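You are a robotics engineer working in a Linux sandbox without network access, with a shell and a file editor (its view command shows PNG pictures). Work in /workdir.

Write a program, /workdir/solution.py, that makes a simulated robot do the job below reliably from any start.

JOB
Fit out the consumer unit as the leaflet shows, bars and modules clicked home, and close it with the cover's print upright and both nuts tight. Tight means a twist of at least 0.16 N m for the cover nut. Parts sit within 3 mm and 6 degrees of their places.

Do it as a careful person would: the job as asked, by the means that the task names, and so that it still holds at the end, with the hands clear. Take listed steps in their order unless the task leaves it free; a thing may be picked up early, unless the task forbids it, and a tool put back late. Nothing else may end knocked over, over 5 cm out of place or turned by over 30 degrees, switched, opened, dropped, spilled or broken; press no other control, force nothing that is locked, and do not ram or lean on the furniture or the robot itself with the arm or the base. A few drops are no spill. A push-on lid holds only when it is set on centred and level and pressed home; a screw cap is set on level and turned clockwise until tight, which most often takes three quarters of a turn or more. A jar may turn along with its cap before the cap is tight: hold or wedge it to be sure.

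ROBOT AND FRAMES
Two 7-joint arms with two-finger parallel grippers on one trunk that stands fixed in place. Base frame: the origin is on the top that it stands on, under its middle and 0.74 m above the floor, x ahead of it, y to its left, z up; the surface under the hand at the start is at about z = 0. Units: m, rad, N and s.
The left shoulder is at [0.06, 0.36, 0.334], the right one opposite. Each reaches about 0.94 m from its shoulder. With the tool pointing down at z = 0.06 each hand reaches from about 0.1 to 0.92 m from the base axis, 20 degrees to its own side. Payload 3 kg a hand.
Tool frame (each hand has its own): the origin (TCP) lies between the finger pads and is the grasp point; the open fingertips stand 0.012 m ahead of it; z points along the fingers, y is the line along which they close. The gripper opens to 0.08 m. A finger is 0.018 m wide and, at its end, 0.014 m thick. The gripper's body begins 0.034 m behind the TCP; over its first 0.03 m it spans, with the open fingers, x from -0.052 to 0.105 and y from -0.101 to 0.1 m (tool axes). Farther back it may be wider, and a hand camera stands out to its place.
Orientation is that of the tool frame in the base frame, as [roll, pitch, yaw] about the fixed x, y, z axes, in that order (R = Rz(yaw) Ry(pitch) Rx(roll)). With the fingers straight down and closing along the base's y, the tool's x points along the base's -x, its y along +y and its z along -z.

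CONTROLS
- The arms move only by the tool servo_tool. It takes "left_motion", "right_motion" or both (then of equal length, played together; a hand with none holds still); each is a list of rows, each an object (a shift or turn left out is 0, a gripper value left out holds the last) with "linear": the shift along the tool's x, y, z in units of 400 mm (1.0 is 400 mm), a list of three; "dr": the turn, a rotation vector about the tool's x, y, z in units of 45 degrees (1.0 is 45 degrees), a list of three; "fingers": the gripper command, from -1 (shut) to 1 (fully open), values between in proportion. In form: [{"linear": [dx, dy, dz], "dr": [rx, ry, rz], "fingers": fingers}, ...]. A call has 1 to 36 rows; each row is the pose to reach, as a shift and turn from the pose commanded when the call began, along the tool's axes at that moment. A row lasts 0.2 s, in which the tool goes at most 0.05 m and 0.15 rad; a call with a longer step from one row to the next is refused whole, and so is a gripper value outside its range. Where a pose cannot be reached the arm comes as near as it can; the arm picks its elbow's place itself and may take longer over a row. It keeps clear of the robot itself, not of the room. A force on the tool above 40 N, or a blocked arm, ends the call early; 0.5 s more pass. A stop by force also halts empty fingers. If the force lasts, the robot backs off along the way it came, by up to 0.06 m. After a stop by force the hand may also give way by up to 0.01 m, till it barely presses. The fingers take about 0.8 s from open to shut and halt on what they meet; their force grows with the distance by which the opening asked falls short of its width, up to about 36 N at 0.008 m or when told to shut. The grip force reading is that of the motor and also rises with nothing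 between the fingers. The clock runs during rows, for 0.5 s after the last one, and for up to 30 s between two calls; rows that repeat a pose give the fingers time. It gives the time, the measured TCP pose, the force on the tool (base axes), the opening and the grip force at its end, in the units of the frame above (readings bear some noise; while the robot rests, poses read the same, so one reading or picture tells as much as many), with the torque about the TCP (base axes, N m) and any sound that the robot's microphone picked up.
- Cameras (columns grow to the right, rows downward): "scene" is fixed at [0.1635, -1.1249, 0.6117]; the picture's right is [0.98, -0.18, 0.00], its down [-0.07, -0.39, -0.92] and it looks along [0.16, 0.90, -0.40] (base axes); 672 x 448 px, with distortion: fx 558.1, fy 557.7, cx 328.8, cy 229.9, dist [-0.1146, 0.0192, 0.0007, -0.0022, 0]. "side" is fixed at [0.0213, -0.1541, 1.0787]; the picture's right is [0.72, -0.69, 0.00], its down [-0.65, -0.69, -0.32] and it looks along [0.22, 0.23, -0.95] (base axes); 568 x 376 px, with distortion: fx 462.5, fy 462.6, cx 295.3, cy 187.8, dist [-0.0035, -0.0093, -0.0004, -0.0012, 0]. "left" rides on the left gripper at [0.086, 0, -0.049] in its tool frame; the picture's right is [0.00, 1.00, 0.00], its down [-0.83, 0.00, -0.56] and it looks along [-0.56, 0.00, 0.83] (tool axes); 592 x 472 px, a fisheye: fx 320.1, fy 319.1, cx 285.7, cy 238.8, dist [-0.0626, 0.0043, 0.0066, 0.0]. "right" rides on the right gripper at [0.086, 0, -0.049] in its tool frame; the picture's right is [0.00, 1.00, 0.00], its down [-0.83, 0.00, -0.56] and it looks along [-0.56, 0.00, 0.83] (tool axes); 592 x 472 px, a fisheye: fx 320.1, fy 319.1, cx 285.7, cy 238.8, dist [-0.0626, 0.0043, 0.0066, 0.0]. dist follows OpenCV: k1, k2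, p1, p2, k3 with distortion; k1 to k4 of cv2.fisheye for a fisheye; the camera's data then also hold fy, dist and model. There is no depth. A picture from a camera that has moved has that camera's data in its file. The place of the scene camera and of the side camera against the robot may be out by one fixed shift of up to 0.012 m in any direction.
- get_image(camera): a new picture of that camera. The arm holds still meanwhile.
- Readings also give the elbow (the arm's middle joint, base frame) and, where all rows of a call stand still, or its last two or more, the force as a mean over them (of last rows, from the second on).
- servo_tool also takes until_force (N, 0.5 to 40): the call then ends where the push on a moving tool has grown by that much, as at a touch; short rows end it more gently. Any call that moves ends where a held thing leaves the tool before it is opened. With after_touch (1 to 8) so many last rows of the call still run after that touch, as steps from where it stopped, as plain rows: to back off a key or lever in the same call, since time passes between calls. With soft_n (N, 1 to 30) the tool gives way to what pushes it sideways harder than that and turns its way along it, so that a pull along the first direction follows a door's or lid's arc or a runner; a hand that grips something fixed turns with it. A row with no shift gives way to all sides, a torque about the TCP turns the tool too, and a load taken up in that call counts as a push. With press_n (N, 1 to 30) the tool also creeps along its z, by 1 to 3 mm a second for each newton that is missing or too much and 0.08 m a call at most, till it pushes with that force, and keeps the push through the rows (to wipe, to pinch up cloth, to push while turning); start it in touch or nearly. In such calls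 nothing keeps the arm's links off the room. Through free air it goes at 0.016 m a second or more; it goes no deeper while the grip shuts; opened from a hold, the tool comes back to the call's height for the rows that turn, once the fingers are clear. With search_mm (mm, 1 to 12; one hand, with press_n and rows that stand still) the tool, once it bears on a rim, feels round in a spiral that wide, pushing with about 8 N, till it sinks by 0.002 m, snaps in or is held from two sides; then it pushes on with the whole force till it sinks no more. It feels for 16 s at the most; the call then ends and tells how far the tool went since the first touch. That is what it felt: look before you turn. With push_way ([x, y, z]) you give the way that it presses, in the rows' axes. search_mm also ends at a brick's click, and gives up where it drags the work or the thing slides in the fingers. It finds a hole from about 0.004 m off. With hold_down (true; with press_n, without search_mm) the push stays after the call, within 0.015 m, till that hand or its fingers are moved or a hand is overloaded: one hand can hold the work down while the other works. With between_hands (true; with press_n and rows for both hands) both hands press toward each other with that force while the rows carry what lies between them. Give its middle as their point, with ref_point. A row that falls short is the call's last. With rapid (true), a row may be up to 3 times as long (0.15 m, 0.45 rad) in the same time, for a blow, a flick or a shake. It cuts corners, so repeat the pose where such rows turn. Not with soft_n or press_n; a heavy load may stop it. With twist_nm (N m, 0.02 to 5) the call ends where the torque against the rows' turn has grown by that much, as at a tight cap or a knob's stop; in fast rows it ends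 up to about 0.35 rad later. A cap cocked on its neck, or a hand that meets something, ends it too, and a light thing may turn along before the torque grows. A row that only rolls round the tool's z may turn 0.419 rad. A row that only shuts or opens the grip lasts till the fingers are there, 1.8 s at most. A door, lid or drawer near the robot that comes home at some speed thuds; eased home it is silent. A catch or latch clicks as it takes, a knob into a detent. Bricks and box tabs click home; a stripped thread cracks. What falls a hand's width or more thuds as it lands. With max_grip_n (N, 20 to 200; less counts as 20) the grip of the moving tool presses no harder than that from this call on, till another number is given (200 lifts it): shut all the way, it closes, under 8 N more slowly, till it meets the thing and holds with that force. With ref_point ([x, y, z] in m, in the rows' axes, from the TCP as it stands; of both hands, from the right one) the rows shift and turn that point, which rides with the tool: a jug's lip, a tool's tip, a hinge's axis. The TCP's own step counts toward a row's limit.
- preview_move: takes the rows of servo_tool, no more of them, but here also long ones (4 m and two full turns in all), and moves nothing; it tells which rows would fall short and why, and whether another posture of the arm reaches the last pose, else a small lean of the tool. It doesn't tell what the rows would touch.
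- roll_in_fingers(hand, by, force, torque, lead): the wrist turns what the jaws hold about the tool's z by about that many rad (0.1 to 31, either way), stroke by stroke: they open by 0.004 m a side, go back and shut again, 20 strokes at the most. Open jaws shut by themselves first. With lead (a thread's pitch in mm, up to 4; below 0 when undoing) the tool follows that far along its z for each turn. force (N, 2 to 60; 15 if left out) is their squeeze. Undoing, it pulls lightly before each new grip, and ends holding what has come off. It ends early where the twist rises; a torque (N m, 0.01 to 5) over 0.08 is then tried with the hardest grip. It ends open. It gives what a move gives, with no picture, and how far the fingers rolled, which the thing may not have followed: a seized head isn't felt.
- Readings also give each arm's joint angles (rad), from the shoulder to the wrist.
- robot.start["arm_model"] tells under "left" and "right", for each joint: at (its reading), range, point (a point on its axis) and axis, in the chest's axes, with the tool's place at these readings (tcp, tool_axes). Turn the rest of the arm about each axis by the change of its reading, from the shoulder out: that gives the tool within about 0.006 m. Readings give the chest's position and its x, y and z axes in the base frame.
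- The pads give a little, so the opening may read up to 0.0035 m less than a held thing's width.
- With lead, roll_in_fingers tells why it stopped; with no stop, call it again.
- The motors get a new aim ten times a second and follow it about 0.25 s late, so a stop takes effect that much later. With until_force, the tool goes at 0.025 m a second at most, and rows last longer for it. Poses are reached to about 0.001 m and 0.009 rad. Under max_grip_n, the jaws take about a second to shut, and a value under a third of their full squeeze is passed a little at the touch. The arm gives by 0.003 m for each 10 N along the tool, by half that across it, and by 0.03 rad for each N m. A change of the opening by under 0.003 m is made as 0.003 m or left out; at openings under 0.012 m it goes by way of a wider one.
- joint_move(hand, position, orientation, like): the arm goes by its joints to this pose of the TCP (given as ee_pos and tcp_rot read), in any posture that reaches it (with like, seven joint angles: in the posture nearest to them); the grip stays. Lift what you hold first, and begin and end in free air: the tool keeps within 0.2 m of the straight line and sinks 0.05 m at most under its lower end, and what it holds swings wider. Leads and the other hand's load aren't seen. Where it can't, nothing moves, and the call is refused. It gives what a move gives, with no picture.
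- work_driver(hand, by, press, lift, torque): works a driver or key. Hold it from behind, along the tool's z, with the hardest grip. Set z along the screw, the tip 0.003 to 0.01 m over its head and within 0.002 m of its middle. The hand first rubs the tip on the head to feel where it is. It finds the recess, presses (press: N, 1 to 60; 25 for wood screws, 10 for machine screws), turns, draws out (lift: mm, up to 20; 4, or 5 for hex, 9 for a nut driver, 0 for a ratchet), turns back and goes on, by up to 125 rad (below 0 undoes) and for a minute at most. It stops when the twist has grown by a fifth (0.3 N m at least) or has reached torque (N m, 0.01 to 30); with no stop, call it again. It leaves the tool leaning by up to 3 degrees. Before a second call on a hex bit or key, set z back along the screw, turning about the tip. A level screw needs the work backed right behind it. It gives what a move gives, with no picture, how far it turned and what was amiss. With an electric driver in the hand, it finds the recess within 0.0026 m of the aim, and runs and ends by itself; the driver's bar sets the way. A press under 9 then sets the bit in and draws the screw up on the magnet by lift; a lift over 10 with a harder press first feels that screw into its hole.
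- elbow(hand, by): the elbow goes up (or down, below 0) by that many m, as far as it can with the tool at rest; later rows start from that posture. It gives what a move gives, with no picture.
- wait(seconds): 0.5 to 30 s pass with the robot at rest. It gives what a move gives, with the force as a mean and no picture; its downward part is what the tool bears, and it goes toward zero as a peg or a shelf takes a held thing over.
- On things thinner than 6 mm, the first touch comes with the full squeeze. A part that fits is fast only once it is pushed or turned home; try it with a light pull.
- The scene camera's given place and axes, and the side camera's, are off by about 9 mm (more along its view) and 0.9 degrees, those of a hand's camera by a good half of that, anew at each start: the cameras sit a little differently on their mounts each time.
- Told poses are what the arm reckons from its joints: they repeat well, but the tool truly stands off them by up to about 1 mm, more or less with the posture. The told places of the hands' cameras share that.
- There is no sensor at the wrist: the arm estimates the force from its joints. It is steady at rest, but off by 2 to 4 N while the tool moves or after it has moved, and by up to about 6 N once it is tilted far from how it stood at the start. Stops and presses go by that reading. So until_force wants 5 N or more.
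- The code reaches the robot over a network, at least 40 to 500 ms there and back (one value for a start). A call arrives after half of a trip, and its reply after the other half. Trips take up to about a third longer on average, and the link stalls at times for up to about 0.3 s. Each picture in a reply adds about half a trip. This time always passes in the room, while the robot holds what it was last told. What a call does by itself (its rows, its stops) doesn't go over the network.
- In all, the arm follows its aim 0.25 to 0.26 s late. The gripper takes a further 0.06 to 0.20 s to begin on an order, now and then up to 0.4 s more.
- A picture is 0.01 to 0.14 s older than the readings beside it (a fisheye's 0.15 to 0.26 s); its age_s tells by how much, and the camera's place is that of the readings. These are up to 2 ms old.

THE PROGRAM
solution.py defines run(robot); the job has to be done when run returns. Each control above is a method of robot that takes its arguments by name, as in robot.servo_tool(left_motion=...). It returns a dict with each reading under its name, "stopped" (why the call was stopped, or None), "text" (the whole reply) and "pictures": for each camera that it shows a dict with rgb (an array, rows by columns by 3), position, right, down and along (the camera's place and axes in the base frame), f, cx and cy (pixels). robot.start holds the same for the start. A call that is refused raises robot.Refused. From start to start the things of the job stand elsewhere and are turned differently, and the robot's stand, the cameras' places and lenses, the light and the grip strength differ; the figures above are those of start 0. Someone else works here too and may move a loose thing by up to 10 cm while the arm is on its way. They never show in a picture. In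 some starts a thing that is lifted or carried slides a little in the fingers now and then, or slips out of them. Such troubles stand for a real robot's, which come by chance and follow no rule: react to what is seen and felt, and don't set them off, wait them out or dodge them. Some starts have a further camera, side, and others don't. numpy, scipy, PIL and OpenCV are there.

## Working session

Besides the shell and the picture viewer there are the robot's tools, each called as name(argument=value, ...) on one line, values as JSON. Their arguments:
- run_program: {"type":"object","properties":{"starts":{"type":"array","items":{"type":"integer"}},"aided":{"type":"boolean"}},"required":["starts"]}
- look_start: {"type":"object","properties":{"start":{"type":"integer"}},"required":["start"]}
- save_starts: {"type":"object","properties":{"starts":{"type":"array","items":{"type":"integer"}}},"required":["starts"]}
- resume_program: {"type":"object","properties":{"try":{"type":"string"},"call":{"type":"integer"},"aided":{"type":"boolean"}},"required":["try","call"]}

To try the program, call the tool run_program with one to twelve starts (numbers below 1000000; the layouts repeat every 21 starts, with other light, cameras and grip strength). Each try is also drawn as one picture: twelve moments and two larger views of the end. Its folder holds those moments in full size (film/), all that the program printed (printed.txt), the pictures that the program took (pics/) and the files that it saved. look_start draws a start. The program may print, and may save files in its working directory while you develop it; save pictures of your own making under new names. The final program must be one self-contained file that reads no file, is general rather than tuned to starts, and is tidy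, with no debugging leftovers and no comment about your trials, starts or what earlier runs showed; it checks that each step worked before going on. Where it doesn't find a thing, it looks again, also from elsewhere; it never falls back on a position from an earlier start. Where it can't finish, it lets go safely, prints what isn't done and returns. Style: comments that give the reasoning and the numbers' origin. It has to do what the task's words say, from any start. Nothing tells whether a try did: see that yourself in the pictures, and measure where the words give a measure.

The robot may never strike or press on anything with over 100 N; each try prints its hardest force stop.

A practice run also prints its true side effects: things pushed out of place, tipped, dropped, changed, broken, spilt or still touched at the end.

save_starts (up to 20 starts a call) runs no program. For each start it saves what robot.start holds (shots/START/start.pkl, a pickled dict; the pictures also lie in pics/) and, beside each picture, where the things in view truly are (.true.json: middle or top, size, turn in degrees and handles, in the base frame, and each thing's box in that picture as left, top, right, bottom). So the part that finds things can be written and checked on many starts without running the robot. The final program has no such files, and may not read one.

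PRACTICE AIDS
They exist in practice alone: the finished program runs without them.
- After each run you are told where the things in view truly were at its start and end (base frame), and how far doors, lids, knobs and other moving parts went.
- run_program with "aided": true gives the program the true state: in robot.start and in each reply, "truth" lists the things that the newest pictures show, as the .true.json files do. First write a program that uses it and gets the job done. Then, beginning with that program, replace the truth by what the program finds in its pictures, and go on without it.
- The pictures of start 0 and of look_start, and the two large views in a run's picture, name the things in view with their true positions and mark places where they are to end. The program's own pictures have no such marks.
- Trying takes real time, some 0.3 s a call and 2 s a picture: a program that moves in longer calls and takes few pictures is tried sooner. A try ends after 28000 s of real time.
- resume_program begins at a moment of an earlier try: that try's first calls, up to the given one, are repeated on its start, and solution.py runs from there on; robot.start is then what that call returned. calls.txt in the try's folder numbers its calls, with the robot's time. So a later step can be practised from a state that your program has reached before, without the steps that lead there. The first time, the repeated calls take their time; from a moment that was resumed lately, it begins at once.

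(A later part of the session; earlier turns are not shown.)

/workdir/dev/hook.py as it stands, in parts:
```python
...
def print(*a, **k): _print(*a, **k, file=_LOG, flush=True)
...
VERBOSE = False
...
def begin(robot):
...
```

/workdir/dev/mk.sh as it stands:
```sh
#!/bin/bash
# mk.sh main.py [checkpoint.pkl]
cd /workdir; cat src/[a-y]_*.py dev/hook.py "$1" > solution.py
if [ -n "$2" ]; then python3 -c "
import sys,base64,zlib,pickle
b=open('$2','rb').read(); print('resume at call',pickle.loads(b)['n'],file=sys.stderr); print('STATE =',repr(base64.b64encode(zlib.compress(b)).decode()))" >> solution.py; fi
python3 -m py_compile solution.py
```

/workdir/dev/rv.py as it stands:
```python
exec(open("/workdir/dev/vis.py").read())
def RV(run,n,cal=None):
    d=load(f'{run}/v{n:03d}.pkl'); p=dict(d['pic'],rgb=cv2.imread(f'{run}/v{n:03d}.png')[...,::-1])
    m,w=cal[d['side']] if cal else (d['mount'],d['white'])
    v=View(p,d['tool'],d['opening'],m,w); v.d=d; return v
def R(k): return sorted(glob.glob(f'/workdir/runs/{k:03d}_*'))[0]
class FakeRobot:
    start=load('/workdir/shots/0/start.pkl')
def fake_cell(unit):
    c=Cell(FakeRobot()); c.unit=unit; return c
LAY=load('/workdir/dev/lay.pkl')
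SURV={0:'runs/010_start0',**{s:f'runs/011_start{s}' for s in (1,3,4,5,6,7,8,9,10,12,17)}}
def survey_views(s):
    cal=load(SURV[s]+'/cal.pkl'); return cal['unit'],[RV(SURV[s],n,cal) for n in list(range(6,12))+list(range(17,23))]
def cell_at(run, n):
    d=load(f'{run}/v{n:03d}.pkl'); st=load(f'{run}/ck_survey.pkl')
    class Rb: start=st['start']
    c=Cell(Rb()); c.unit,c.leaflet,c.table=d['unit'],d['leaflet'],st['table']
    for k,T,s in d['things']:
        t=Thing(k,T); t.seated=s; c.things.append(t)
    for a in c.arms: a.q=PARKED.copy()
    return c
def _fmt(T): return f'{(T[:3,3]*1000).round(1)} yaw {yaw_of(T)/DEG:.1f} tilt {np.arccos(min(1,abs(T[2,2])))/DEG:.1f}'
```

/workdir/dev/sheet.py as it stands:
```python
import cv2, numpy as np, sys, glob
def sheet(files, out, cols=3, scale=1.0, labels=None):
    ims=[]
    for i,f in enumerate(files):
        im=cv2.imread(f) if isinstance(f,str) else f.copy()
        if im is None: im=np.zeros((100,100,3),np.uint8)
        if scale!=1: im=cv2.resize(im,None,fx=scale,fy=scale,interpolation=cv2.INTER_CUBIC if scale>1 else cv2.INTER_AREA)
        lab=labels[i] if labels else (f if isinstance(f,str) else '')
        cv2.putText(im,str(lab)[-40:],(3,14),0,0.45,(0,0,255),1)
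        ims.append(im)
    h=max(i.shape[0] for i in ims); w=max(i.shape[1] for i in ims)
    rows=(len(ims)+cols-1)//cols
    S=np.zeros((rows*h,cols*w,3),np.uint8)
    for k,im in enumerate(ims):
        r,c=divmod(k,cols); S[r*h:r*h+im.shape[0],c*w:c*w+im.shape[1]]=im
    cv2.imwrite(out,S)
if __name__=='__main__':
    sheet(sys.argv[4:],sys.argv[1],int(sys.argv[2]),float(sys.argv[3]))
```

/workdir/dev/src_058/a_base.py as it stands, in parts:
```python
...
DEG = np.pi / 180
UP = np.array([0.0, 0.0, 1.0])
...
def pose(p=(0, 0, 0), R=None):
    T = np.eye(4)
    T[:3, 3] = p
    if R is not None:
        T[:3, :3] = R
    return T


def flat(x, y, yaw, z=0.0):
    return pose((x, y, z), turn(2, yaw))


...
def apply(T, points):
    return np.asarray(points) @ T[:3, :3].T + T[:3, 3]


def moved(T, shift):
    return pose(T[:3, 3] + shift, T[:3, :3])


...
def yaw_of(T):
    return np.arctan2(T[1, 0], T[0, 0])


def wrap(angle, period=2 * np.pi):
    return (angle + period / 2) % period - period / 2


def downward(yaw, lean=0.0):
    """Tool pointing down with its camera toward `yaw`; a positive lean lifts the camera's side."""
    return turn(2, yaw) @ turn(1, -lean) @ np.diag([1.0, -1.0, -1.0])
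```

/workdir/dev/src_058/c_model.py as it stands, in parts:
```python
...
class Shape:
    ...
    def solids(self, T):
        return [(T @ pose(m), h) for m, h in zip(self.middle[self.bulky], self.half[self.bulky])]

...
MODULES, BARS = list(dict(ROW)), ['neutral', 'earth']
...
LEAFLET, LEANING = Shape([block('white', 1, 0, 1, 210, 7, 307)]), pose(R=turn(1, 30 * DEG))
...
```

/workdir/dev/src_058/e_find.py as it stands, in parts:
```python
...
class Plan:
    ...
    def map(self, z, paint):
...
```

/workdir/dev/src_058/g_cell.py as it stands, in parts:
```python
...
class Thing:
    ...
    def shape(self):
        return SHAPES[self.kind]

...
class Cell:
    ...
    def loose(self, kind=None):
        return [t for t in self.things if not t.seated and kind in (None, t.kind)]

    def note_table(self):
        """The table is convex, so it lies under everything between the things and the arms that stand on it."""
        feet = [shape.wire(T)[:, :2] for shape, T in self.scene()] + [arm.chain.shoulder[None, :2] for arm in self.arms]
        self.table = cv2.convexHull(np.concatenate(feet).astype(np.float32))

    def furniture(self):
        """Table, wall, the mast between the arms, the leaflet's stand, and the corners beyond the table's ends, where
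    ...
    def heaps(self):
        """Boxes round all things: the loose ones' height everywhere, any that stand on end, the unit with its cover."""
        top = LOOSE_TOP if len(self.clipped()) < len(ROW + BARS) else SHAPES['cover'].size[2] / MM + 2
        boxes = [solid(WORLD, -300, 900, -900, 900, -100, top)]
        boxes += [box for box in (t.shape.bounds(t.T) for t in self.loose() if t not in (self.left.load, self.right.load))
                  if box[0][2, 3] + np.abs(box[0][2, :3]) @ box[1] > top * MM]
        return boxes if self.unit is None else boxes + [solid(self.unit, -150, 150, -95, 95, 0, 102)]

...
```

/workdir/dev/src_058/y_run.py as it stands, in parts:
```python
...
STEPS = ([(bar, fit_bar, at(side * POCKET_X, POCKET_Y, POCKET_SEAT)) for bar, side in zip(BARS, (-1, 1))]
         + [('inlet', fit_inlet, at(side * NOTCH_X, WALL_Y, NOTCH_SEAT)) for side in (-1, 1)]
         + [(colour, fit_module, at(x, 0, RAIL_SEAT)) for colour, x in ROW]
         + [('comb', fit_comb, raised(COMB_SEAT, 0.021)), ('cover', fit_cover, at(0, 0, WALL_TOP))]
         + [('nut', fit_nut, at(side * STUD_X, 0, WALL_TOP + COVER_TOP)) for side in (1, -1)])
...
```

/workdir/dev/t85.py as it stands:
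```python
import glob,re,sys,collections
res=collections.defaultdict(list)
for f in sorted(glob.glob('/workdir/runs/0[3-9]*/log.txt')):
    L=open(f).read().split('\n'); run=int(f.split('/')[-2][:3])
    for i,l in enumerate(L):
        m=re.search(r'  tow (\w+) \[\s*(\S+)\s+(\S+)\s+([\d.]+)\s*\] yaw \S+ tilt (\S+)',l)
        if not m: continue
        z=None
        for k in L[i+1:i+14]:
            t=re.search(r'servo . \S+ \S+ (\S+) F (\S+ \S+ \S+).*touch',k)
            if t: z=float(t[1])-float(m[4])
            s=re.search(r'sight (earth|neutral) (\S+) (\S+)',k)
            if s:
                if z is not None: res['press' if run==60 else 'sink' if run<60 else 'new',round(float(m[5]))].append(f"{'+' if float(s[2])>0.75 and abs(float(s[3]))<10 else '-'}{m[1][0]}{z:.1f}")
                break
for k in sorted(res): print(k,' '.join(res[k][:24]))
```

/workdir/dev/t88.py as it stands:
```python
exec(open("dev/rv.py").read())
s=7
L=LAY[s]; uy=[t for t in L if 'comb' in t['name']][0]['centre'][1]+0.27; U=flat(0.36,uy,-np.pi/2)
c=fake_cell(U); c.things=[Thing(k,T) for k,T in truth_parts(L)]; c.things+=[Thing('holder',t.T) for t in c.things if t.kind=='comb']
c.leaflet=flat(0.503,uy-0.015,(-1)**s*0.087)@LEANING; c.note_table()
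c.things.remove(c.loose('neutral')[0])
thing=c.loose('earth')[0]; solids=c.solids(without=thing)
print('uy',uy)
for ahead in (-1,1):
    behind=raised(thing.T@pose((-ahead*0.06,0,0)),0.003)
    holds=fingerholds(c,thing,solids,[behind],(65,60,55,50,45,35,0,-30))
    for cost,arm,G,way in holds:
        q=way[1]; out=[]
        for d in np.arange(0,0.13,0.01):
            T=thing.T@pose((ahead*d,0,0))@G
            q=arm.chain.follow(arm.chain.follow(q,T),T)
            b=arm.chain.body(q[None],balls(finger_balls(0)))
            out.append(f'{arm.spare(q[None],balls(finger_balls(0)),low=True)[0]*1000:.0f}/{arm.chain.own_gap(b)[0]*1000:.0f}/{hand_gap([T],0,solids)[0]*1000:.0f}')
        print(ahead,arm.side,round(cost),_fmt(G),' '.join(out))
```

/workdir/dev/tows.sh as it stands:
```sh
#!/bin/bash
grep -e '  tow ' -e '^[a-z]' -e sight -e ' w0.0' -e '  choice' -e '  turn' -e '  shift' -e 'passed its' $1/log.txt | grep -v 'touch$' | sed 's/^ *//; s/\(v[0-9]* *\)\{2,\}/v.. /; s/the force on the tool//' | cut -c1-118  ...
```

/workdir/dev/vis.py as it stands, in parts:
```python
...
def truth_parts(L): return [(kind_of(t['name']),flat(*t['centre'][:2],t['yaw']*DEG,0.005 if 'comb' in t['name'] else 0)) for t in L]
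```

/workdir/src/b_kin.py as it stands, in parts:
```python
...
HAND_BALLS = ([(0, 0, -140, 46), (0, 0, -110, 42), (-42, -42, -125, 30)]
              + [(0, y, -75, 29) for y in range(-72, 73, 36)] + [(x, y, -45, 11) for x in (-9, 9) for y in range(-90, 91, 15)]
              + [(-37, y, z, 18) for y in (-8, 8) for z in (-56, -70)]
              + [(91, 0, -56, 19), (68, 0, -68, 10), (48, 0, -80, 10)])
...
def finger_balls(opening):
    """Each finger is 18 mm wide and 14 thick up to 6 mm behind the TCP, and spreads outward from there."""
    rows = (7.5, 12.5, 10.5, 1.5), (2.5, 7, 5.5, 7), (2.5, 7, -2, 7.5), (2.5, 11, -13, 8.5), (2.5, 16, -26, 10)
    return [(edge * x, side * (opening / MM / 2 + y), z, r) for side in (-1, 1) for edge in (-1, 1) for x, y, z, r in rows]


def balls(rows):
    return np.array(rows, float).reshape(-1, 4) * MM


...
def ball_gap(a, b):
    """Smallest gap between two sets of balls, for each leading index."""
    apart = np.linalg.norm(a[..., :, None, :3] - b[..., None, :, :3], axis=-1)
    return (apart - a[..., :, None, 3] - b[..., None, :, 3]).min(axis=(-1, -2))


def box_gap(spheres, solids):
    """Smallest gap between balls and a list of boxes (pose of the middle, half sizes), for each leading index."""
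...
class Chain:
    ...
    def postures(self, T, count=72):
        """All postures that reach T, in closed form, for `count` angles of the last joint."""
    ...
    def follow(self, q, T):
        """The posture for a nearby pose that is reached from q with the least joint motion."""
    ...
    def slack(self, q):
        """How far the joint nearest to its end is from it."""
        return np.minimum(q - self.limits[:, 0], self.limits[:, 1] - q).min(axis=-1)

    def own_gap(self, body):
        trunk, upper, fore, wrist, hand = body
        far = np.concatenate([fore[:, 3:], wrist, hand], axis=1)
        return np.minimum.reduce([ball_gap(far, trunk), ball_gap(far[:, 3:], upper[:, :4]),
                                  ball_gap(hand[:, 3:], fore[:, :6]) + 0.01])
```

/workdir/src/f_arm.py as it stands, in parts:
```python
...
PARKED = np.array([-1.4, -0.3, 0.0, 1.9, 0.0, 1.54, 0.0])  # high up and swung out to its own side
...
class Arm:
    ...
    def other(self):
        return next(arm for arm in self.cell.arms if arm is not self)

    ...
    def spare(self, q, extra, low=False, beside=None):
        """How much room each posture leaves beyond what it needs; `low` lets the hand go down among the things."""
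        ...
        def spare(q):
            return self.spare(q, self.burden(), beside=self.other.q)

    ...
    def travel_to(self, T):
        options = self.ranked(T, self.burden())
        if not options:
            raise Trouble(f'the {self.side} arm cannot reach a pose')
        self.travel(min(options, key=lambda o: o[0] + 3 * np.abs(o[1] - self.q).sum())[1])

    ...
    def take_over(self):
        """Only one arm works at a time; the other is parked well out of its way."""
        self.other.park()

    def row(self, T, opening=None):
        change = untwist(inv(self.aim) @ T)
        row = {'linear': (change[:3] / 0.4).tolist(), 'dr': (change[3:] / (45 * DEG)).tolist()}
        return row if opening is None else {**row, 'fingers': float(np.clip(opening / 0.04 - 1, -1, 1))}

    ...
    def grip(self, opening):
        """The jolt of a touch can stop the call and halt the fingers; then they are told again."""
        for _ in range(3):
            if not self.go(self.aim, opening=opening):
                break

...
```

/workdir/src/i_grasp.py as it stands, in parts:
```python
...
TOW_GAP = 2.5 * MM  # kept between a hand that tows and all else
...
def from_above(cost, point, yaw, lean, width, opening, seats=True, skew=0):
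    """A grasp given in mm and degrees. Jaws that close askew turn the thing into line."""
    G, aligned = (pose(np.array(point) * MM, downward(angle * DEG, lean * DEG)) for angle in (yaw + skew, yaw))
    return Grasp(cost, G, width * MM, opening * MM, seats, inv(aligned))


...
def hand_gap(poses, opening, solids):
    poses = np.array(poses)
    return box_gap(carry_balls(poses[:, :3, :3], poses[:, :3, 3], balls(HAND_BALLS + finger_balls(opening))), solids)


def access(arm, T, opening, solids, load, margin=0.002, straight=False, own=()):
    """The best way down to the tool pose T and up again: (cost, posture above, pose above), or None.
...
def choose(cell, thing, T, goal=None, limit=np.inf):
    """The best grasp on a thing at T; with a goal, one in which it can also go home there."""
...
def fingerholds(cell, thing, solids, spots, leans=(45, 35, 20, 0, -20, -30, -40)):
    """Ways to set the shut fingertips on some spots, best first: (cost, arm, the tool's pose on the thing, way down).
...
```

```bash
cd /workdir; sed -i 's/behind=raised(thing.T@pose((-ahead\*0.06,0,0)),0.003)/behind=raised(thing.T@pose((-ahead*0.06,0,0)),0.012)/' dev/t88.py; python3 dev/t88.py | grep 'tilt 55\|tilt 60'; python3 dev/t85.py 2>&1 | tail -40
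```

```text
-1 left 40 [62.3  4.  26.3] yaw -120.0 tilt 55.0 2/41/9 2/36/6 2/31/3 -1/26/3 -4/23/4 -7/20/5 -9/18/6 -10/17/7 -9/18/8 -8/19/8 -6/21/9 -6/21/10 -11/16/10
1 left 46 [-63.3   3.3  26.3] yaw -45.0 tilt 55.0 2/31/4 -1/26/4 -5/22/3 -8/19/2 -10/17/1 -11/16/1 -11/16/0 -15/12/-1 -21/6/-1 -27/-0/-2 -33/-6/-2 -37/-10/-2 -40/-13/-3
1 left 52 [-64.    2.3  26.3] yaw -30.0 tilt 55.0 2/29/10 -3/24/10 -6/21/10 -9/18/10 -15/12/10 -23/4/10 -31/-4/10 -39/-12/10 -46/-19/10 -52/-25/10 -58/-31/10 -62/-35/10 -64/-37/10
('press', 0) +l0.6 +l0.7 +l0.3
('press', 12) +r0.3 +r1.8 +r2.1 -l0.6
('press', 20) +r0.8
('press', 35) +r0.3 +l0.5 +r0.4
('press', 45) +l0.2
('press', 50) -l0.4 -l0.1 -l0.3
('press', 55) -l0.2 -l0.2 -r-0.2 -l0.3 -l0.3 -l0.2 -r-0.1 -l0.2 -r0.1
('sink', 12) -r1.9 -r3.1 -r2.4 -r2.7 +r2.4
('sink', 20) +r0.9 +r0.5 +r0.5 +r0.1 +l0.0 +r0.4
('sink', 30) +r0.1 +r-0.1 +r0.2
('sink', 35) +r0.2 +r0.3 -l0.1 +r0.3 +r0.0 +r0.3 +l0.3 +r0.3 +r0.0 +l0.1 +r1.1 +l0.1 +l0.3 -r1.7 +l0.1 +l0.2 +r0.4 +r0.1
('sink', 45) +l0.1 +l0.1 +l0.2 +l0.2 +l0.2 +l-0.3 +l0.4 +l0.1 +l-0.1 +l0.2 +l0.3 +r-0.1
('sink', 50) +l0.1 -l-0.2 -l0.1 -l0.6 -l0.1 -l0.0
('sink', 55) +l-0.1 -l-0.1 +l0.1 +l0.1 -l0.2 -l0.3 -r-0.3
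```

```bash
cd /workdir; cat > dev/t89.py <<'EOF'
exec(open("dev/rv.py").read())
for s in map(int,sys.argv[1:]):
    L=LAY[s]; uy=[t for t in L if 'comb' in t['name']][0]['centre'][1]+0.27; U=flat(0.36,uy,-np.pi/2)
    c=fake_cell(U); c.things=[Thing(k,T) for k,T in truth_parts(L)]; c.things+=[Thing('holder',t.T) for t in c.things if t.kind=='comb']
    c.leaflet=flat(0.503,uy-0.015,(-1)**s*0.087)@LEANING; c.note_table()
    for i,k in enumerate(BARS):
        thing=c.loose(k)[0]; solids=c.solids(without=thing); own=thing.shape.solids(thing.T)
        if not choose(c,thing,thing.T,U@STEPS[i][2],65):
            ok=[]
            for end,yaw,skew,lean in itertools.product((-1,1),(0,180),(0,10,-10,20,-20,30,-30),(0,15,-15,30,-30,45,-45,55)):
                aside = np.sin(lean * DEG) * (1 if yaw else -1)
                drop = 12 * np.cos(lean * DEG) + 9 * abs(aside)
                g=from_above(0,(end*38,0,4.5+drop),yaw,lean,14,26+0.4*abs(skew),False,skew)
                for a in c.arms:
                    if access(a,thing.T@g.G,g.opening,solids,np.zeros((1,4)),own=own): ok.append((abs(skew),abs(lean),f'{a.side[0]}{end:+d}/y{yaw}/s{skew}/l{lean}'))
            print(s,k,_fmt(thing.T),len(ok),' '.join(o[2] for o in sorted(ok)[:6]),flush=True)
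        thing.T=U@STEPS[i][2]; thing.seated=True
EOF
time python3 dev/t89.py $(seq 0 19)
```

```text
0 neutral [164. 264.   0.] yaw -122.0 tilt 0.0 1 r+1/y180/s30/l30
0 earth [252. 406.   0.] yaw -110.0 tilt 0.0 0 
1 earth [221. 338.   0.] yaw -115.0 tilt 0.0 0 
2 earth [210. 306.   0.] yaw -92.0 tilt 0.0 10 r+1/y0/s10/l-15 r+1/y180/s10/l15 r+1/y0/s10/l-30 r+1/y180/s10/l30 r+1/y0/s20/l-15 r+1/y180/s20/l15
3 earth [201. 446.   0.] yaw -102.0 tilt 0.0 21 l-1/y0/s0/l0 l-1/y180/s0/l0 l-1/y0/s0/l30 l-1/y180/s0/l-30 l-1/y0/s10/l0 l-1/y180/s-10/l0
4 earth [169. 295.   0.] yaw -124.0 tilt 0.0 0 
6 neutral [254. 352.   0.] yaw -118.0 tilt 0.0 0 
6 earth [188. 440.   0.] yaw -101.0 tilt 0.0 14 l-1/y0/s0/l30 l-1/y180/s0/l-30 l-1/y0/s0/l45 l-1/y0/s-10/l30 l-1/y180/s-10/l-30 l-1/y0/s-10/l45
7 earth [173. 373.   0.] yaw -80.0 tilt 0.0 0 
8 earth [139. 228.   0.] yaw -51.0 tilt 0.0 65 l+1/y0/s0/l0 r+1/y0/s0/l0 r+1/y0/s0/l-15 l+1/y0/s0/l-30 l+1/y180/s0/l30 r+1/y0/s0/l-30
10 neutral [178. 227.   0.] yaw -122.0 tilt 0.0 31 r+1/y0/s0/l-15 r+1/y180/s0/l15 r+1/y180/s0/l30 l+1/y0/s10/l0 l+1/y180/s10/l0 r+1/y0/s10/l0
10 earth [261. 371.   0.] yaw -97.0 tilt 0.0 0 
11 earth [178. 391.   0.] yaw -62.0 tilt 0.0 3 r+1/y0/s30/l-30 l+1/y180/s30/l45 r+1/y180/s30/l45
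12 neutral [262. 378.   0.] yaw -84.0 tilt 0.0 0 
12 earth [176. 402.   0.] yaw -96.0 tilt 0.0 3 l-1/y0/s-10/l45 l-1/y0/s-20/l45 l-1/y0/s-30/l45
13 neutral [201. 257.   0.] yaw -96.0 tilt 0.0 21 r+1/y0/s0/l0 r+1/y180/s0/l0 r+1/y0/s0/l-15 r+1/y180/s0/l15 r+1/y0/s-10/l0 r+1/y0/s10/l0
14 earth [145. 224.   0.] yaw -106.0 tilt 0.0 18 l+1/y180/s0/l0 l+1/y180/s-10/l0 l+1/y0/s10/l-30 r+1/y0/s10/l-30 r+1/y180/s10/l30 l+1/y0/s20/l-30
15 earth [204. 464.   0.] yaw -84.0 tilt 0.0 24 l-1/y0/s0/l30 l-1/y180/s0/l-30 l-1/y0/s0/l45 l-1/y0/s-10/l0 l-1/y180/s-10/l0 l-1/y0/s-10/l30
16 earth [192. 413.   0.] yaw -118.0 tilt 0.0 9 l-1/y0/s0/l45 l-1/y0/s-10/l45 l-1/y0/s10/l45 l-1/y0/s-20/l45 l-1/y0/s20/l45 l-1/y0/s-30/l30
17 earth [163. 450.   0.] yaw -56.0 tilt 0.0 1 l-1/y0/s-30/l45
18 earth [224. 333.   0.] yaw -75.0 tilt 0.0 31 r+1/y0/s0/l-15 r+1/y180/s0/l15 r+1/y0/s0/l-30 r+1/y180/s0/l30 l+1/y180/s10/l0 r+1/y0/s10/l-15
19 earth [218. 363.   0.] yaw -61.0 tilt 0.0 2 l-1/y180/s30/l45 r-1/y180/s30/l45
real	2m2.476s
user	2m1.746s
sys	0m0.892s
```

```bash
cd /workdir; cat > dev/t90.py <<'EOF'
exec(open("dev/rv.py").read())
for s in map(int,sys.argv[1:]):
    L=LAY[s]; uy=[t for t in L if 'comb' in t['name']][0]['centre'][1]+0.27; U=flat(0.36,uy,-np.pi/2)
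    c=fake_cell(U); c.things=[Thing(k,T) for k,T in truth_parts(L)]; c.things+=[Thing('holder',t.T) for t in c.things if t.kind=='comb']
    c.leaflet=flat(0.503,uy-0.015,(-1)**s*0.087)@LEANING; c.note_table()
    c.things.remove(c.loose('neutral')[0])
    thing=c.loose('earth')[0]; solids=c.solids(without=thing)
    for ahead in (-1,1):
      for x in (0.03,0.037):
        holds=fingerholds(c,thing,solids,[thing.T@pose((ahead*x,0,0.022))],(55,50,47,45,40,35,20,0,-20,-30,-40))
        print(s,ahead,x,' '.join(f'{a.side[0]}{yaw_of(G)/DEG:.0f}/{np.arccos(-G[2,2].clip(-1,1))/DEG:.0f}' for cost,a,G,way in holds))
EOF
time python3 dev/t90.py 7 6 16 11 12 17
```

```text
7 -1 0.03 
7 -1 0.037 
7 1 0.03 l-105/55 r-105/55
7 1 0.037 l-105/55 l-120/55 r-105/55 r-120/55
6 -1 0.03 l-90/47 l-90/50 l-90/45 l-75/45 l-75/47 l-60/45 l-60/47 l-60/50 l-60/40 l-45/45 l-75/40 l-45/47 l-45/50 l-45/40 l-30/45 l-30/47 l-90/40 l-30/40 l-30/50 l-105/55 l-45/55 l-15/45 l-15/47 l-15/50 l-60/35 l-30/55 l-75/35 l-105/50 l15/50 l-105/47 l15/47 l-15/40 l-105/45 l-45/35 l-0/45 l0/47 l-0/50 l-15/55 l-30/35 l15/55 l15/45 l0/55 l30/55 l-0/40 l-15/35 l15/40 l135/0 l150/0 l-0/35 l180/0
6 -1 0.037 l-90/47 l-90/45 l-90/50 l-75/45 l-75/47 l-60/45 l-60/47 l-60/40 l-60/50 l-75/40 l-45/40 l-45/45 l-45/47 l-45/50 l-30/40 l-90/40 l-30/45 l-30/47 l-105/55 l-30/50 l-105/50 l-45/55 l-15/45 l-15/47 l-75/35 l-60/35 l-15/50 l-15/40 l-105/47 l-45/35 l15/47 l-30/55 l-105/45 l15/50 l15/45 l-0/45 l0/47 l-105/40 l-30/35 l-0/50 l-15/55 l-0/40 l30/55 l15/55 l0/55 l-15/35 l30/50 l15/40 l30/47 l30/45 l135/0 l-0/35 l180/0
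6 1 0.03 l-90/55 l-75/50 l-75/55 l-60/50 l-90/50 l-90/47 l-105/55 l-90/45 l-60/47 l-45/50 l-75/47 r-90/47 l-75/45 r-90/45 l-105/50 l-105/47 l-30/50 l-30/55 l-45/47 r-105/55 r-105/50 r-105/47 l-30/47 l-15/55 l-30/45 l-15/50 l-15/47 l-15/45
6 1 0.037 l-90/55 l-75/50 l-75/55 l-60/50 l-90/50 l-90/47 l-105/55 r-90/55 l-45/50 l-75/47 l-105/50 r-90/50 r-90/47 l-105/47 l-30/55 r-105/50 r-105/47 l-45/47 r-105/55 l-30/50 l-30/47 l-15/55 l-15/50 l-15/47 l-15/45
16 -1 0.03 l-75/47 l-75/50 l-90/50 l-75/45 l-60/45 l-60/47 l-60/50 l-90/55 l-45/45 l-45/47 l-45/50 r-90/50 l-90/47 l-75/55 l-30/45 l-30/47 l-90/45 l-45/40 l-30/50 l-60/55 r-90/55 r-90/47 r-90/45 l-30/40 l-45/55 l-75/40 l-60/40 l-15/45 l-15/47 l-15/50 l-90/40 l-30/55 l15/50 l15/47 l-0/45 l-15/40 l0/47 l0/50 r-90/40 l-15/55 l15/55 l-60/35 l-45/35 l-30/35 l30/55 l15/45 l0/55 l-0/40 l30/50 l30/47 l30/45 l15/40 l-15/35
16 -1 0.037 l-75/45 l-90/50 l-75/47 l-75/50 l-90/47 l-60/45 l-60/47 l-60/50 l-90/55 r-90/50 l-45/45 l-45/47 l-45/50 l-60/40 l-45/40 l-75/55 l-90/45 l-30/45 l-30/47 l-30/50 l-30/40 r-90/47 r-90/45 l-60/55 l-75/40 l-45/55 r-90/55 l-90/40 l-15/45 l-15/47 l-15/50 l-30/55 l-15/40 l15/47 l15/50 l-60/35 l-0/45 l15/45 l0/47 r-90/40 l-45/35 l0/50 l30/55 l-15/55 l30/50 l-30/35 l15/55 l-0/40 l0/55 l30/47 l30/45 l-15/35 l15/40 l30/40 l0/35 l135/0 l165/0
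16 1 0.03 l-60/55 l-45/55
16 1 0.037 
11 -1 0.03 l-90/55
11 -1 0.037 l-90/55
11 1 0.03 l-90/50 l-105/50 l-120/55 l-120/50 l-90/47 l-75/55 l-90/45 l-120/47 l-105/47 l-75/50 l-135/50 l-135/55 l-75/47 r-120/55 r-120/50 r-120/47 l-75/45 l-150/55 r-135/50 l-135/47 r-135/55 l-135/45 l-150/50 l-150/47 r-150/47 l-150/45 r-150/50 l-165/55 r45/30 r-135/47 r-150/45 r-150/55 r-135/45 r30/30 l-165/50 r-165/50 r-165/55
11 1 0.037 l-90/50 l-105/50 l-120/50 l-105/47 l-90/47 l-120/55 l-75/55 l-120/47 l-90/45 l-135/50 l-75/50 l-135/55 l-105/45 r-120/50 l-135/47 l-75/47 r-120/55 l-120/45 r-120/47 l-75/45 l-150/50 l-150/55 r-135/50 r-135/55 l-135/45 r-135/47 l-150/47 r-120/45 l-165/55 r45/30 r-150/50 r-150/47 r30/30 l-150/45 r-150/55 r-150/45 r-135/45 l-165/50 l-165/47 r-165/50 r-165/47 r-165/45 r-165/55 l-165/45
12 -1 0.03 l-90/50 l-75/50 l-90/55 l-75/47 l-60/50 l-90/47 l-60/47 l-45/50 l-75/45 l-90/45 l-45/47 l-45/55 l-105/55 l-30/50 l-60/45 l-30/47 l-30/55 l-105/50 r-105/55 l-45/45 l-15/50 l-15/55 l-30/45 r-105/50 l-15/47 l-15/45 l-0/55 l-0/50
12 -1 0.037 l-90/50 l-75/50 l-75/47 l-60/50 l-90/55 l-60/47 l-45/50 l-60/45 l-90/47 l-45/47 l-75/45 l-90/45 l-30/50 l-45/45 l-45/55 l-30/47 l-105/55 l-15/50 l-30/55 l-105/50 l-30/45 l-75/40 l-60/40 l-15/55 r-105/50 l-15/47 l-45/40 l-0/55 l-15/45 l-30/40 l-0/50 l-0/47 l0/45
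12 1 0.03 
12 1 0.037 
17 -1 0.03 l-90/50 l-90/47 l-75/50 l-105/50 l-90/45 l-75/47 l-90/55 l-60/50 l-75/45 l-75/55 l-60/47 l-105/55 l-60/45 l-45/50 l-60/55 l-105/47 l-45/47 l-120/55 l-105/45 l-45/55 l-90/40 l-30/50 l-75/40 l-120/50 l-45/45 l-30/55 l-120/47 l-60/40 l-120/45 l-30/47 l-30/45 l-45/40
17 -1 0.037 l-90/50 l-90/47 l-75/50 l-90/45 l-75/47 l-105/50 l-90/55 l-75/45 l-60/50 l-60/47 l-75/55 l-60/45 l-105/55 l-45/50 l-45/47 l-60/55 l-105/47 l-45/45 l-105/45 l-120/55 l-30/50 l-45/55 l-75/40 l-90/40 l-60/40 l-30/55 l-120/50 l-120/47 l-120/45 l-30/47 l-30/45 l-45/40
17 1 0.03 l-90/50 l-90/55 l-90/47 l-105/50 l-75/50 l-75/55 l-105/47 l-120/50 l-90/45 l-60/50 l-60/55 l-75/47 l-105/45 l-75/45 l-120/47 l-135/55 l-60/47 l-120/45 l-135/50 l-60/45 l-45/55 l-135/47 l-135/45 l-45/50
17 1 0.037 l-90/50 l-90/55 l-90/47 l-105/50 l-75/50 l-75/55 l-105/47 l-120/50 l-90/45 l-120/47 l-75/47 l-60/50 l-60/55 l-75/45 l-105/45 l-135/50 l-135/55 l-120/45 l-60/47 l-135/47 l-60/45 l-45/55 l-135/45 l-150/55 l-150/50 r-150/55 r-150/50
real	0m32.168s
user	0m32.039s
sys	0m0.252s
```

```bash
cd /workdir; cat dev/hook.py; grep -n -A14 "def truth_parts" dev/vis.py; ls runs/060_start1015 | head -30; dev/tows.sh runs/060_start1015
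```

```text
# ================================================================ development aids
import pickle, time, base64, zlib
np.set_printoptions(precision=4, suppress=True, linewidth=200)
_LOG = open('log.txt', 'w'); _print = print
def print(*a, **k): _print(*a, **k, file=_LOG, flush=True)
_N = {'call': 0, 'view': 0, 'clock': 0}
_look, _call = Arm.look, Cell.call
def _fmt(T): return f'{(T[:3,3]*1000).round(1)} yaw {yaw_of(T)/DEG:.1f} tilt {np.arccos(min(1,abs(T[2,2])))/DEG:.1f}'
def debug(text, T=None): print('   '+text, '' if T is None else ' '.join(f'{v:.1f}' if i<3 else f'{v:.0f}' for i,v in enumerate(untwist(T)*1000)))
def call(self, control, **a):
    try: r = _call(self, control, **a)
    except Trouble as t: print('   !!', str(t)[:260]); raise
    _N['call'] += 1; _N['clock'] = r['clock']; _N['text'] = r['text']
    side = a.get('hand') or ('left' if 'left_motion' in a else 'right' if 'right_motion' in a else None)
    if side and ((VERBOSE and (control != 'joint_move' or VERBOSE > 1) and (VERBOSE > 1 or abs(getattr(self, side).force).max() > 5)) or r['stopped'] or r.get('heard')):
        arm = getattr(self, side)
        st = r['stopped'] or ''; st = 'touch' if 'changed by as much' in st else st.split('): ')[-1][:70]
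        print(f"   [{r['clock']:.0f}] {control[:5]} {side[0]}", *(arm.tool[:3,3]*1000).round(1), 'F', *arm.force.round().astype(int), f'w{arm.opening*1000:.1f}', r.get('heard') or '', st)
    return r
def look(self):
    self.cell.call('wait', seconds=0.5)
    r = self.cell.listen(self.cell.robot.get_image(camera=self.side)); p = r['pictures'][self.side]
    v = View(p, self.tool, self.opening, self.mount, self.white); v.n = _N['view']; _N['view'] += 1
    q = {k: x for k, x in p.items() if k != 'rgb'}
    cv2.imwrite(f'v{v.n:03d}.png', p['rgb'][..., ::-1])
    c = self.cell
    pickle.dump(dict(pic=q, tool=self.tool, opening=self.opening, mount=self.mount, white=self.white, side=self.side, unit=c.unit, leaflet=c.leaflet, q=self.q, truth=r.get('truth'),
                     things=[(t.kind, t.T, t.seated) for t in c.things], load=self.load and (self.load.kind, self.held)), open(f'v{v.n:03d}.pkl', 'wb'))
    if VERBOSE: print(f'   v{v.n}', end='')
    return v
_check = Arm.check_arrival
def check_arrival(self, within):
    miss = inv(self.aim) @ self.tool
    try: _check(self, within)
    except Trouble: debug(f'missed q {self.q.round(2)} {_N.get("text", "")[:300]!r}', miss); raise
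Arm.look, Cell.call, Arm.check_arrival = look, call, check_arrival
VERBOSE = False
class Counted:
    def __init__(self, robot): self._r = robot; self.start = robot.start; self.Refused = robot.Refused; self.n = 0
    def __getattr__(self, k):
        f = getattr(self._r, k)
        def g(**a):
            r = f(**a); self.n += 1
            return r
        return g
def checkpoint(cell, name):
    st = dict(n=cell.robot.n, clicks=cell.clicks, unit=cell.unit, table=cell.table, leaflet=cell.leaflet, things=[{k: v for k, v in vars(t).items() if k != 'shape'} for t in cell.things], view=_N['view'],
              start={k: v for k, v in cell.robot.start.items() if k not in ('pictures', 'truth', 'text')},
              arms={a.side: dict({k: v for k, v in vars(a).items() if k not in ('cell', 'chain', 'load')}, load=None if a.load is None else cell.things.index(a.load)) for a in cell.arms})
    pickle.dump(st, open(f'ck_{name}.pkl', 'wb')); print(f'== checkpoint {name} after call {cell.robot.n} clock {_N["clock"]:.0f} cpu {time.process_time():.0f}')
def begin(robot):
    robot = Counted(robot)
    if not STATE: return Cell(robot)
    st = pickle.loads(zlib.decompress(base64.b64decode(STATE))); robot.start = st['start']; robot.n = st['n']; _N['view'] = st['view']
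    cell = Cell(robot); cell.unit, cell.table, cell.leaflet = st['unit'], st['table'], st.get('leaflet')
    for d in st['things']:
        t = Thing(d['kind'], d['T']); vars(t).update(d); cell.things.append(t)
    cell.clicks = st.get('clicks', len(cell.clipped()))
    for a in cell.arms:
        vars(a).update(st['arms'][a.side]); a.load = None if a.load is None else cell.things[a.load]
    if st.get('fresh'):
        cell.call('wait', seconds=0.5)
        for a in cell.arms: a.aim = a.tool
    return cell
STATE = ''
28:def truth_parts(L): return [(kind_of(t['name']),flat(*t['centre'][:2],t['yaw']*DEG,0.005 if 'comb' in t['name'] else 0)) for t in L]
calls.txt
ck_0.pkl
ck_survey.pkl
film
film.png
log.txt
pics
printed.txt
solution.py
v000.pkl
v000.png
v001.pkl
v001.png
v002.pkl
v002.png
v003.pkl
v003.png
v004.pkl
v004.png
v005.pkl
v005.png
v006.pkl
v006.png
v007.pkl
v007.png
v008.pkl
v008.png
v009.pkl
v009.png
v010.pkl
choice right cost 21 q [ 1.1  0.5  0.1  1.8 -0.1  0.8  0. ] [257.5 254.5  16.7] yaw -104.8 tilt 0.0 
v23   sight neutral 0.98 -1.8 0.0 0.0 0 -0 2
v26   sight earth 1.00 -0.1 0.8 0.0 0 -0 2
tow left [183.6 342.6  36.2] yaw 175.3 tilt 55.0 -> [205.3 321.   36.2] yaw -162.2 tilt 55.0 
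v27   sight earth 0.32 -7.4 -14.5 -0.0 -0 0 -385
earth: the earth is no longer in its place
v80   sight earth 1.00 0.6 0.2 -0.0 0 -0 -1
tow right [183.6 342.5  36.2] yaw 175.4 tilt 55.0 -> [235.4 271.1  36.2] yaw -154.6 tilt 55.0 
[634] servo r 228.9 277.5 16.0 F -1 4 6 w0.0  
choice right cost 40 q [ 1.   0.6  0.3  1.8  0.   0.5 -1. ] [206.7 299.8  18.4] yaw -52.8 tilt 15.0 
v81   sight earth 0.14 -2.8 -4.1 -0.0 -0 -0 -59
earth: the earth is no longer in its place
v92   sight earth 0.91 0.3 -2.1 -0.0 -0 -0 2
tow left [181.3 340.3  36.1] yaw 159.3 tilt 55.0 -> [247.  281.4  36. ] yaw -155.6 tilt 55.0 
[741] servo l 246.4 281.0 16.2 F -2 3 5 w0.0  
choice right cost 36 q [ 0.9  0.6  0.4  1.8  0.   0.7 -1.3] [217.9 296.8  18.4] yaw -35.9 tilt 15.0 
v93   sight earth 0.13 -14.1 7.9 0.0 0 0 22
earth: the earth is no longer in its place
earth: no hand can get at the earth
v177   sight earth 0.94 1.0 -0.9 -0.0 -0 -0 -1
tow left [181.2 341.5  36.1] yaw 174.4 tilt 55.0 -> [246.1 282.6  36.1] yaw -140.6 tilt 55.0 
choice right cost 36 q [ 1.   0.7  0.4  1.8  0.   0.7 -1.3] [217.8 297.6  18.4] yaw -35.6 tilt 15.0 
v178   sight earth 0.14 -12.5 6.8 -0.0 0 -0 23
earth: the earth is no longer in its place
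v189   sight earth 1.00 -1.5 0.6 0.0 -0 0 4
tow left [183.3 336.9  36.1] yaw 161.1 tilt 55.0 -> [250.7 280.2  36.1] yaw -153.9 tilt 55.0 
choice right cost 36 q [ 0.9  0.7  0.4  1.8  0.   0.7 -1.3] [221.4 295.2  18.4] yaw -33.8 tilt 15.0 
v190   sight earth 0.12 13.1 -4.4 0.0 0 -0 -71
earth: the earth is no longer in its place
v201   sight earth 1.00 -0.1 -0.5 0.0 0 -0 3
tow right [183.1 338.5  36.1] yaw 161.1 tilt 55.0 -> [250.5 281.7  36.1] yaw -153.9 tilt 55.0 
v202   sight earth 1.00 0.0 -0.1 0.0 0 -0 0
tow right [183.2 339.6  36.1] yaw 176.1 tilt 55.0 -> [222.8 295.6  36.1] yaw -153.9 tilt 55.0 
v203   sight earth 1.00 0.0 0.0 0.0 0 -0 -0
tow right [183.2 339.6  36.2] yaw 176.1 tilt 55.0 -> [207.8 296.8  36.2] yaw -167.3 tilt 55.0 
[1570] servo r 207.9 298.8 16.0 F -3 5 7 w0.0  
v204   sight earth 0.69 -21.0 -3.1 0.0 0 -0 -326
tow left [185.2 311.4  36.6] yaw 174.4 tilt 50.0 -> [223.5 265.6  36.6] yaw -155.6 tilt 50.0 
[1608] servo l 197.8 278.2 18.3 F -1 2 1 w0.0   passed its limit at 53 N (the readings are from 
v205   sight earth 0.63 -21.5 11.3 -0.0 0 -0 -362
```

```bash
cd /workdir; cat > dev/t91.py <<'EOF'
exec(open("dev/rv.py").read())
s=7
L=LAY[s]; uy=[t for t in L if 'comb' in t['name']][0]['centre'][1]+0.27; U=flat(0.36,uy,-np.pi/2)
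c=fake_cell(U); c.things=[Thing(k,T) for k,T in truth_parts(L)]; c.things+=[Thing('holder',t.T) for t in c.things if t.kind=='comb']
c.leaflet=flat(0.503,uy-0.015,(-1)**s*0.087)@LEANING; c.note_table()
c.things.remove(c.loose('neutral')[0])
thing=c.loose('earth')[0]; solids=c.solids(without=thing)
F=balls(finger_balls(0)); res=[]
spot=thing.T@pose((0.036,0,0.022))
for yaw,lean in itertools.product(range(0,360,5),range(-45,50,5)):
    T = spot @ pose(R=downward(yaw * DEG, lean * DEG)) @ pose((0.009 * np.sign(lean), 0, -0.012))
    hand = apply(T, balls(HAND_BALLS)[:, :3])
    fb = min(np.linalg.norm(hand[:, :2] - arm.chain.shoulder[:2], axis=1).min() for arm in c.arms)
    g=hand_gap([T],0,solids)[0]
    if fb<0.09 or g<-0.003: continue
    for a in c.arms:
        q=a.chain.postures(T)
        if not len(q): continue
        tw=np.abs(q[:,2])+np.abs(wrap(q[:,4],np.pi))
        sp=a.spare(q,F,low=True)-(tw>1.6)*0.1
        i=sp.argmax(); res.append((min(sp[i],g),f'{a.side[0]} yaw {yaw} lean {lean} fb {fb*1000:.0f} gap {g*1000:.1f} spare {sp[i]*1000:.1f} tw {tw[i]:.1f} acc {bool(access(a,T,0,solids,np.zeros((1,4)),TOW_GAP))} q {q[i].round(1)}'))
for r in sorted(res,reverse=True)[:25]: print(r[1])
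EOF
time python3 dev/t91.py
```

```text
r yaw 70 lean -40 fb 130 gap 1.9 spare 0.7 tw 1.3 acc False q [ 0.6  1.3  1.   1.4 -0.3  0.9 -1.7]
r yaw 70 lean -35 fb 123 gap 2.2 spare -0.1 tw 1.0 acc False q [ 0.7  1.2  0.8  1.4 -0.2  0.9 -1.7]
r yaw 65 lean -40 fb 129 gap 2.4 spare -0.2 tw 0.8 acc False q [ 0.7  1.2  0.8  1.5  0.   0.8 -1.8]
r yaw 75 lean -40 fb 129 gap 0.2 spare -0.5 tw 0.7 acc False q [ 0.8  1.2  0.7  1.3  0.   1.  -1.9]
l yaw 70 lean -30 fb 116 gap 3.5 spare -0.8 tw 0.9 acc False q [-0.2  0.6  0.5  2.7  2.7 -0.5  0.5]
r yaw 70 lean -30 fb 116 gap 3.5 spare -0.8 tw 1.5 acc False q [ 0.6  1.3  0.9  1.4 -0.5  0.9 -1.5]
r yaw 65 lean -35 fb 122 gap 4.7 spare -1.0 tw 1.2 acc False q [ 0.6  1.2  0.9  1.5 -0.3  0.8 -1.6]
r yaw 60 lean -40 fb 129 gap 2.4 spare -1.2 tw 0.8 acc False q [ 0.7  1.1  0.8  1.5 -0.   0.7 -1.7]
r yaw 75 lean -35 fb 122 gap 0.6 spare -1.3 tw 1.3 acc False q [ 0.6  1.3  0.9  1.3 -0.4  1.  -1.7]
r yaw 80 lean -40 fb 128 gap -0.7 spare -1.5 tw 1.0 acc False q [ 0.7  1.3  0.8  1.2 -0.2  1.1 -1.9]
l yaw 65 lean -30 fb 115 gap 5.9 spare -1.7 tw 0.9 acc False q [-0.1  0.6  0.4  2.7  2.7 -0.5  0.5]
r yaw 65 lean -30 fb 115 gap 5.9 spare -1.7 tw 1.4 acc False q [ 0.6  1.3  0.9  1.5 -0.5  0.8 -1.4]
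l yaw 75 lean -30 fb 115 gap 1.8 spare -2.0 tw 1.1 acc False q [-0.3  0.6  0.6  2.7  2.6 -0.5  0.7]
r yaw 75 lean -30 fb 115 gap 1.8 spare -2.0 tw 1.5 acc False q [ 0.6  1.3  1.   1.4 -0.5  1.  -1.6]
r yaw 60 lean -35 fb 122 gap 8.0 spare -2.0 tw 0.9 acc False q [ 0.7  1.1  0.8  1.5 -0.2  0.7 -1.6]
r yaw 55 lean -40 fb 128 gap 2.4 spare -2.2 tw 1.0 acc False q [ 0.6  1.2  0.9  1.6 -0.2  0.6 -1.6]
r yaw 80 lean -35 fb 121 gap -0.3 spare -2.3 tw 1.3 acc False q [ 0.7  1.3  0.9  1.3 -0.4  1.1 -1.8]
r yaw 85 lean -40 fb 128 gap -0.8 spare -2.4 tw 1.0 acc False q [ 0.8  1.3  0.8  1.1 -0.2  1.2 -1.9]
l yaw 60 lean -30 fb 114 gap 9.1 spare -2.7 tw 1.0 acc False q [ 0.7  0.6 -0.5  2.7 -2.7 -0.5 -0.6]
r yaw 60 lean -30 fb 114 gap 9.1 spare -2.7 tw 0.9 acc False q [ 0.7  1.1  0.7  1.5 -0.2  0.7 -1.5]
r yaw 55 lean -35 fb 121 gap 11.7 spare -3.0 tw 0.7 acc False q [ 0.7  1.1  0.7  1.6  0.   0.6 -1.6]
l yaw 80 lean -30 fb 114 gap 1.0 spare -3.0 tw 1.1 acc False q [ 0.5  0.6 -0.5  2.7 -2.6 -0.5 -0.6]
r yaw 80 lean -30 fb 114 gap 1.0 spare -3.0 tw 1.5 acc False q [ 0.6  1.3  1.   1.3 -0.5  1.1 -1.7]
r yaw 50 lean -40 fb 127 gap 2.4 spare -3.0 tw 0.9 acc False q [ 0.7  1.1  0.7  1.6  0.1  0.5 -1.7]
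r yaw 85 lean -35 fb 121 gap -0.4 spare -3.2 tw 1.3 acc False q [ 0.7  1.3  0.9  1.2 -0.4  1.2 -1.8]
real	0m6.013s
user	0m6.038s
sys	0m0.096s
```

```bash
cd /workdir; python3 - <<'EOF'
s=open('dev/t91.py').read()
s=s[:s.index('for yaw,lean')]+'''
for side,yaw,lean in [('right',70,-35),('right',60,-35),('right',50,-35),('right',65,-40),('right',90,-35),('left',65,-30),('left',65,-35),('left',255,45),('left',240,45),('right',240,45),('right',225,45),('left',225,45),('left',210,45),('right',210,45)]:
    a=getattr(c,side)
    T = spot @ pose(R=downward(yaw * DEG, lean * DEG)) @ pose((0.009 * np.sign(lean), 0, -0.012))
    q=a.chain.postures(T); tw=np.abs(q[:,2])+np.abs(wrap(q[:,4],np.pi)); sp=a.spare(q,F,low=True)-(tw>1.6)*0.1; q=q[[sp.argmax()]]
    body=a.chain.body(q,F); nb=np.concatenate(a.other.chain.body(np.array([PARKED]),F),axis=1)
    base=(body[0] if side=='left' else nb)[0]; h=body[4][0]
    d=np.linalg.norm(h[:,None,:3]-base[None,:,:3],axis=-1)-h[:,None,3]-base[None,:,3]; i,j=np.unravel_index(d.argmin(),d.shape)
    print(side,yaw,lean,'own %.0f slack %.2f nb'%(a.chain.own_gap(body)[0]*1000,a.chain.slack(q)[0]),[round(ball_gap(b,nb)[0]*1000) for b in body[1:]],'room %.0f'%(box_gap(np.concatenate(body[1:4],axis=1),c.furniture()+c.heaps())[0]*1000),'hand-base %.0f'%(d.min()*1000),(HAND_BALLS+finger_balls(0))[i],(base[j]*1000).round(), 'gap %.1f'%(hand_gap([T],0,solids)[0]*1000))
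'''
open('dev/t92.py','w').write(s)
EOF
python3 dev/t92.py
```

```text
right 70 -35 own 146 slack 0.55 nb [325, 33, 106, 27] room 67 hand-base 27 (-7.5, -12.5, 10.5, 1.5) [ 60. 360.  49.  82.] gap 2.2
right 60 -35 own 146 slack 0.58 nb [332, 44, 106, 25] room 55 hand-base 25 (-7.5, 12.5, 10.5, 1.5) [ 60. 360.  49.  82.] gap 8.0
right 50 -35 own 144 slack 0.56 nb [350, 65, 105, 23] room 42 hand-base 23 (-7.5, 12.5, 10.5, 1.5) [ 60. 360.  49.  82.] gap 11.7
right 65 -40 own 149 slack 0.57 nb [327, 42, 124, 27] room 52 hand-base 27 (-7.5, 12.5, 10.5, 1.5) [ 60. 360.  49.  82.] gap 2.4
right 90 -35 own 141 slack 0.37 nb [321, 20, 104, 23] room 72 hand-base 23 (-7.5, -12.5, 10.5, 1.5) [ 60. 360.  49.  82.] gap 0.3
left 65 -30 own 25 slack 0.07 nb [523, 544, 541, 519] room 34 hand-base 25 (-7.5, 12.5, 10.5, 1.5) [ 60. 360.  49.  82.] gap 5.9
left 65 -35 own 26 slack 0.00 nb [513, 564, 550, 519] room 20 hand-base 26 (-7.5, 12.5, 10.5, 1.5) [ 60. 360.  49.  82.] gap 4.7
left 255 45 own 16 slack 0.04 nb [469, 505, 604, 526] room 51 hand-base 16 (91, 0, -56, 19) [ 60. 360. 154.  65.] gap 22.6
left 240 45 own 16 slack 0.05 nb [371, 403, 561, 515] room 51 hand-base 16 (91, 0, -56, 19) [ 60. 360. 154.  65.] gap 22.6
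right 240 45 own 150 slack 0.51 nb [350, 60, 141, 16] room 32 hand-base 16 (91, 0, -56, 19) [ 60. 360. 154.  65.] gap 22.6
right 225 45 own 163 slack 0.84 nb [252, 23, 121, 18] room 25 hand-base 18 (91, 0, -56, 19) [ 60. 360. 154.  65.] gap 22.6
left 225 45 own 18 slack 0.03 nb [479, 481, 522, 506] room 45 hand-base 18 (91, 0, -56, 19) [ 60. 360. 154.  65.] gap 22.6
left 210 45 own 22 slack 0.02 nb [311, 288, 481, 501] room 31 hand-base 22 (91, 0, -56, 19) [ 60. 360. 154.  65.] gap 22.6
right 210 45 own 165 slack 0.77 nb [296, 26, 122, 22] room 31 hand-base 22 (91, 0, -56, 19) [ 60. 360. 154.  65.] gap 22.6
```

```bash
cd /workdir; cat > dev/m7.py <<'EOF'
def run(robot):
    global VERBOSE
    cell = begin(robot); VERBOSE = True
    thing = cell.loose('earth')[0]; F = balls(finger_balls(0))
    spot = thing.T @ pose((0.036, 0, 0.022)); out = (spot[:3,3]-cell.left.chain.shoulder)*[1,1,0]; out /= np.linalg.norm(out)
    for side, yaw, lean in [('right',60,-35),('right',225,45),('left',240,45)]:
        a = getattr(cell, side); a.take_over()
        T = spot @ pose(R=downward(yaw * DEG, lean * DEG)) @ pose((0.009 * np.sign(lean), 0, -0.012))
        A = moved(T, out*0.03+UP*0.11)
        try: a.travel_to(A)
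        except Trouble as t: _print(side, t); continue
        a.grip(0)
        for dz in (0, -0.015, 0.02, 0.05):
            for d in np.arange(0.02, -0.03, -0.002):
                P = moved(T, out*d+UP*dz)
                r = robot.preview_move(**{side+'_motion': [a.row(moved(T, out*0.03+UP*dz)), a.row(P)]})
                if 'fall short' in r['text']: break
            q = a.chain.follow(a.chain.follow(a.chain.follow(a.q, P), P), P)
            _print(side, yaw, lean, f'dz {dz} first refused d {d*1000:.0f} model spare {a.spare(q[None], F, low=True)[0]*1000:.1f}', r['text'][:200])
EOF
dev/mk.sh dev/m7.py runs/060_start1015/ck_0.pkl
```

```text
resume at call 112
```

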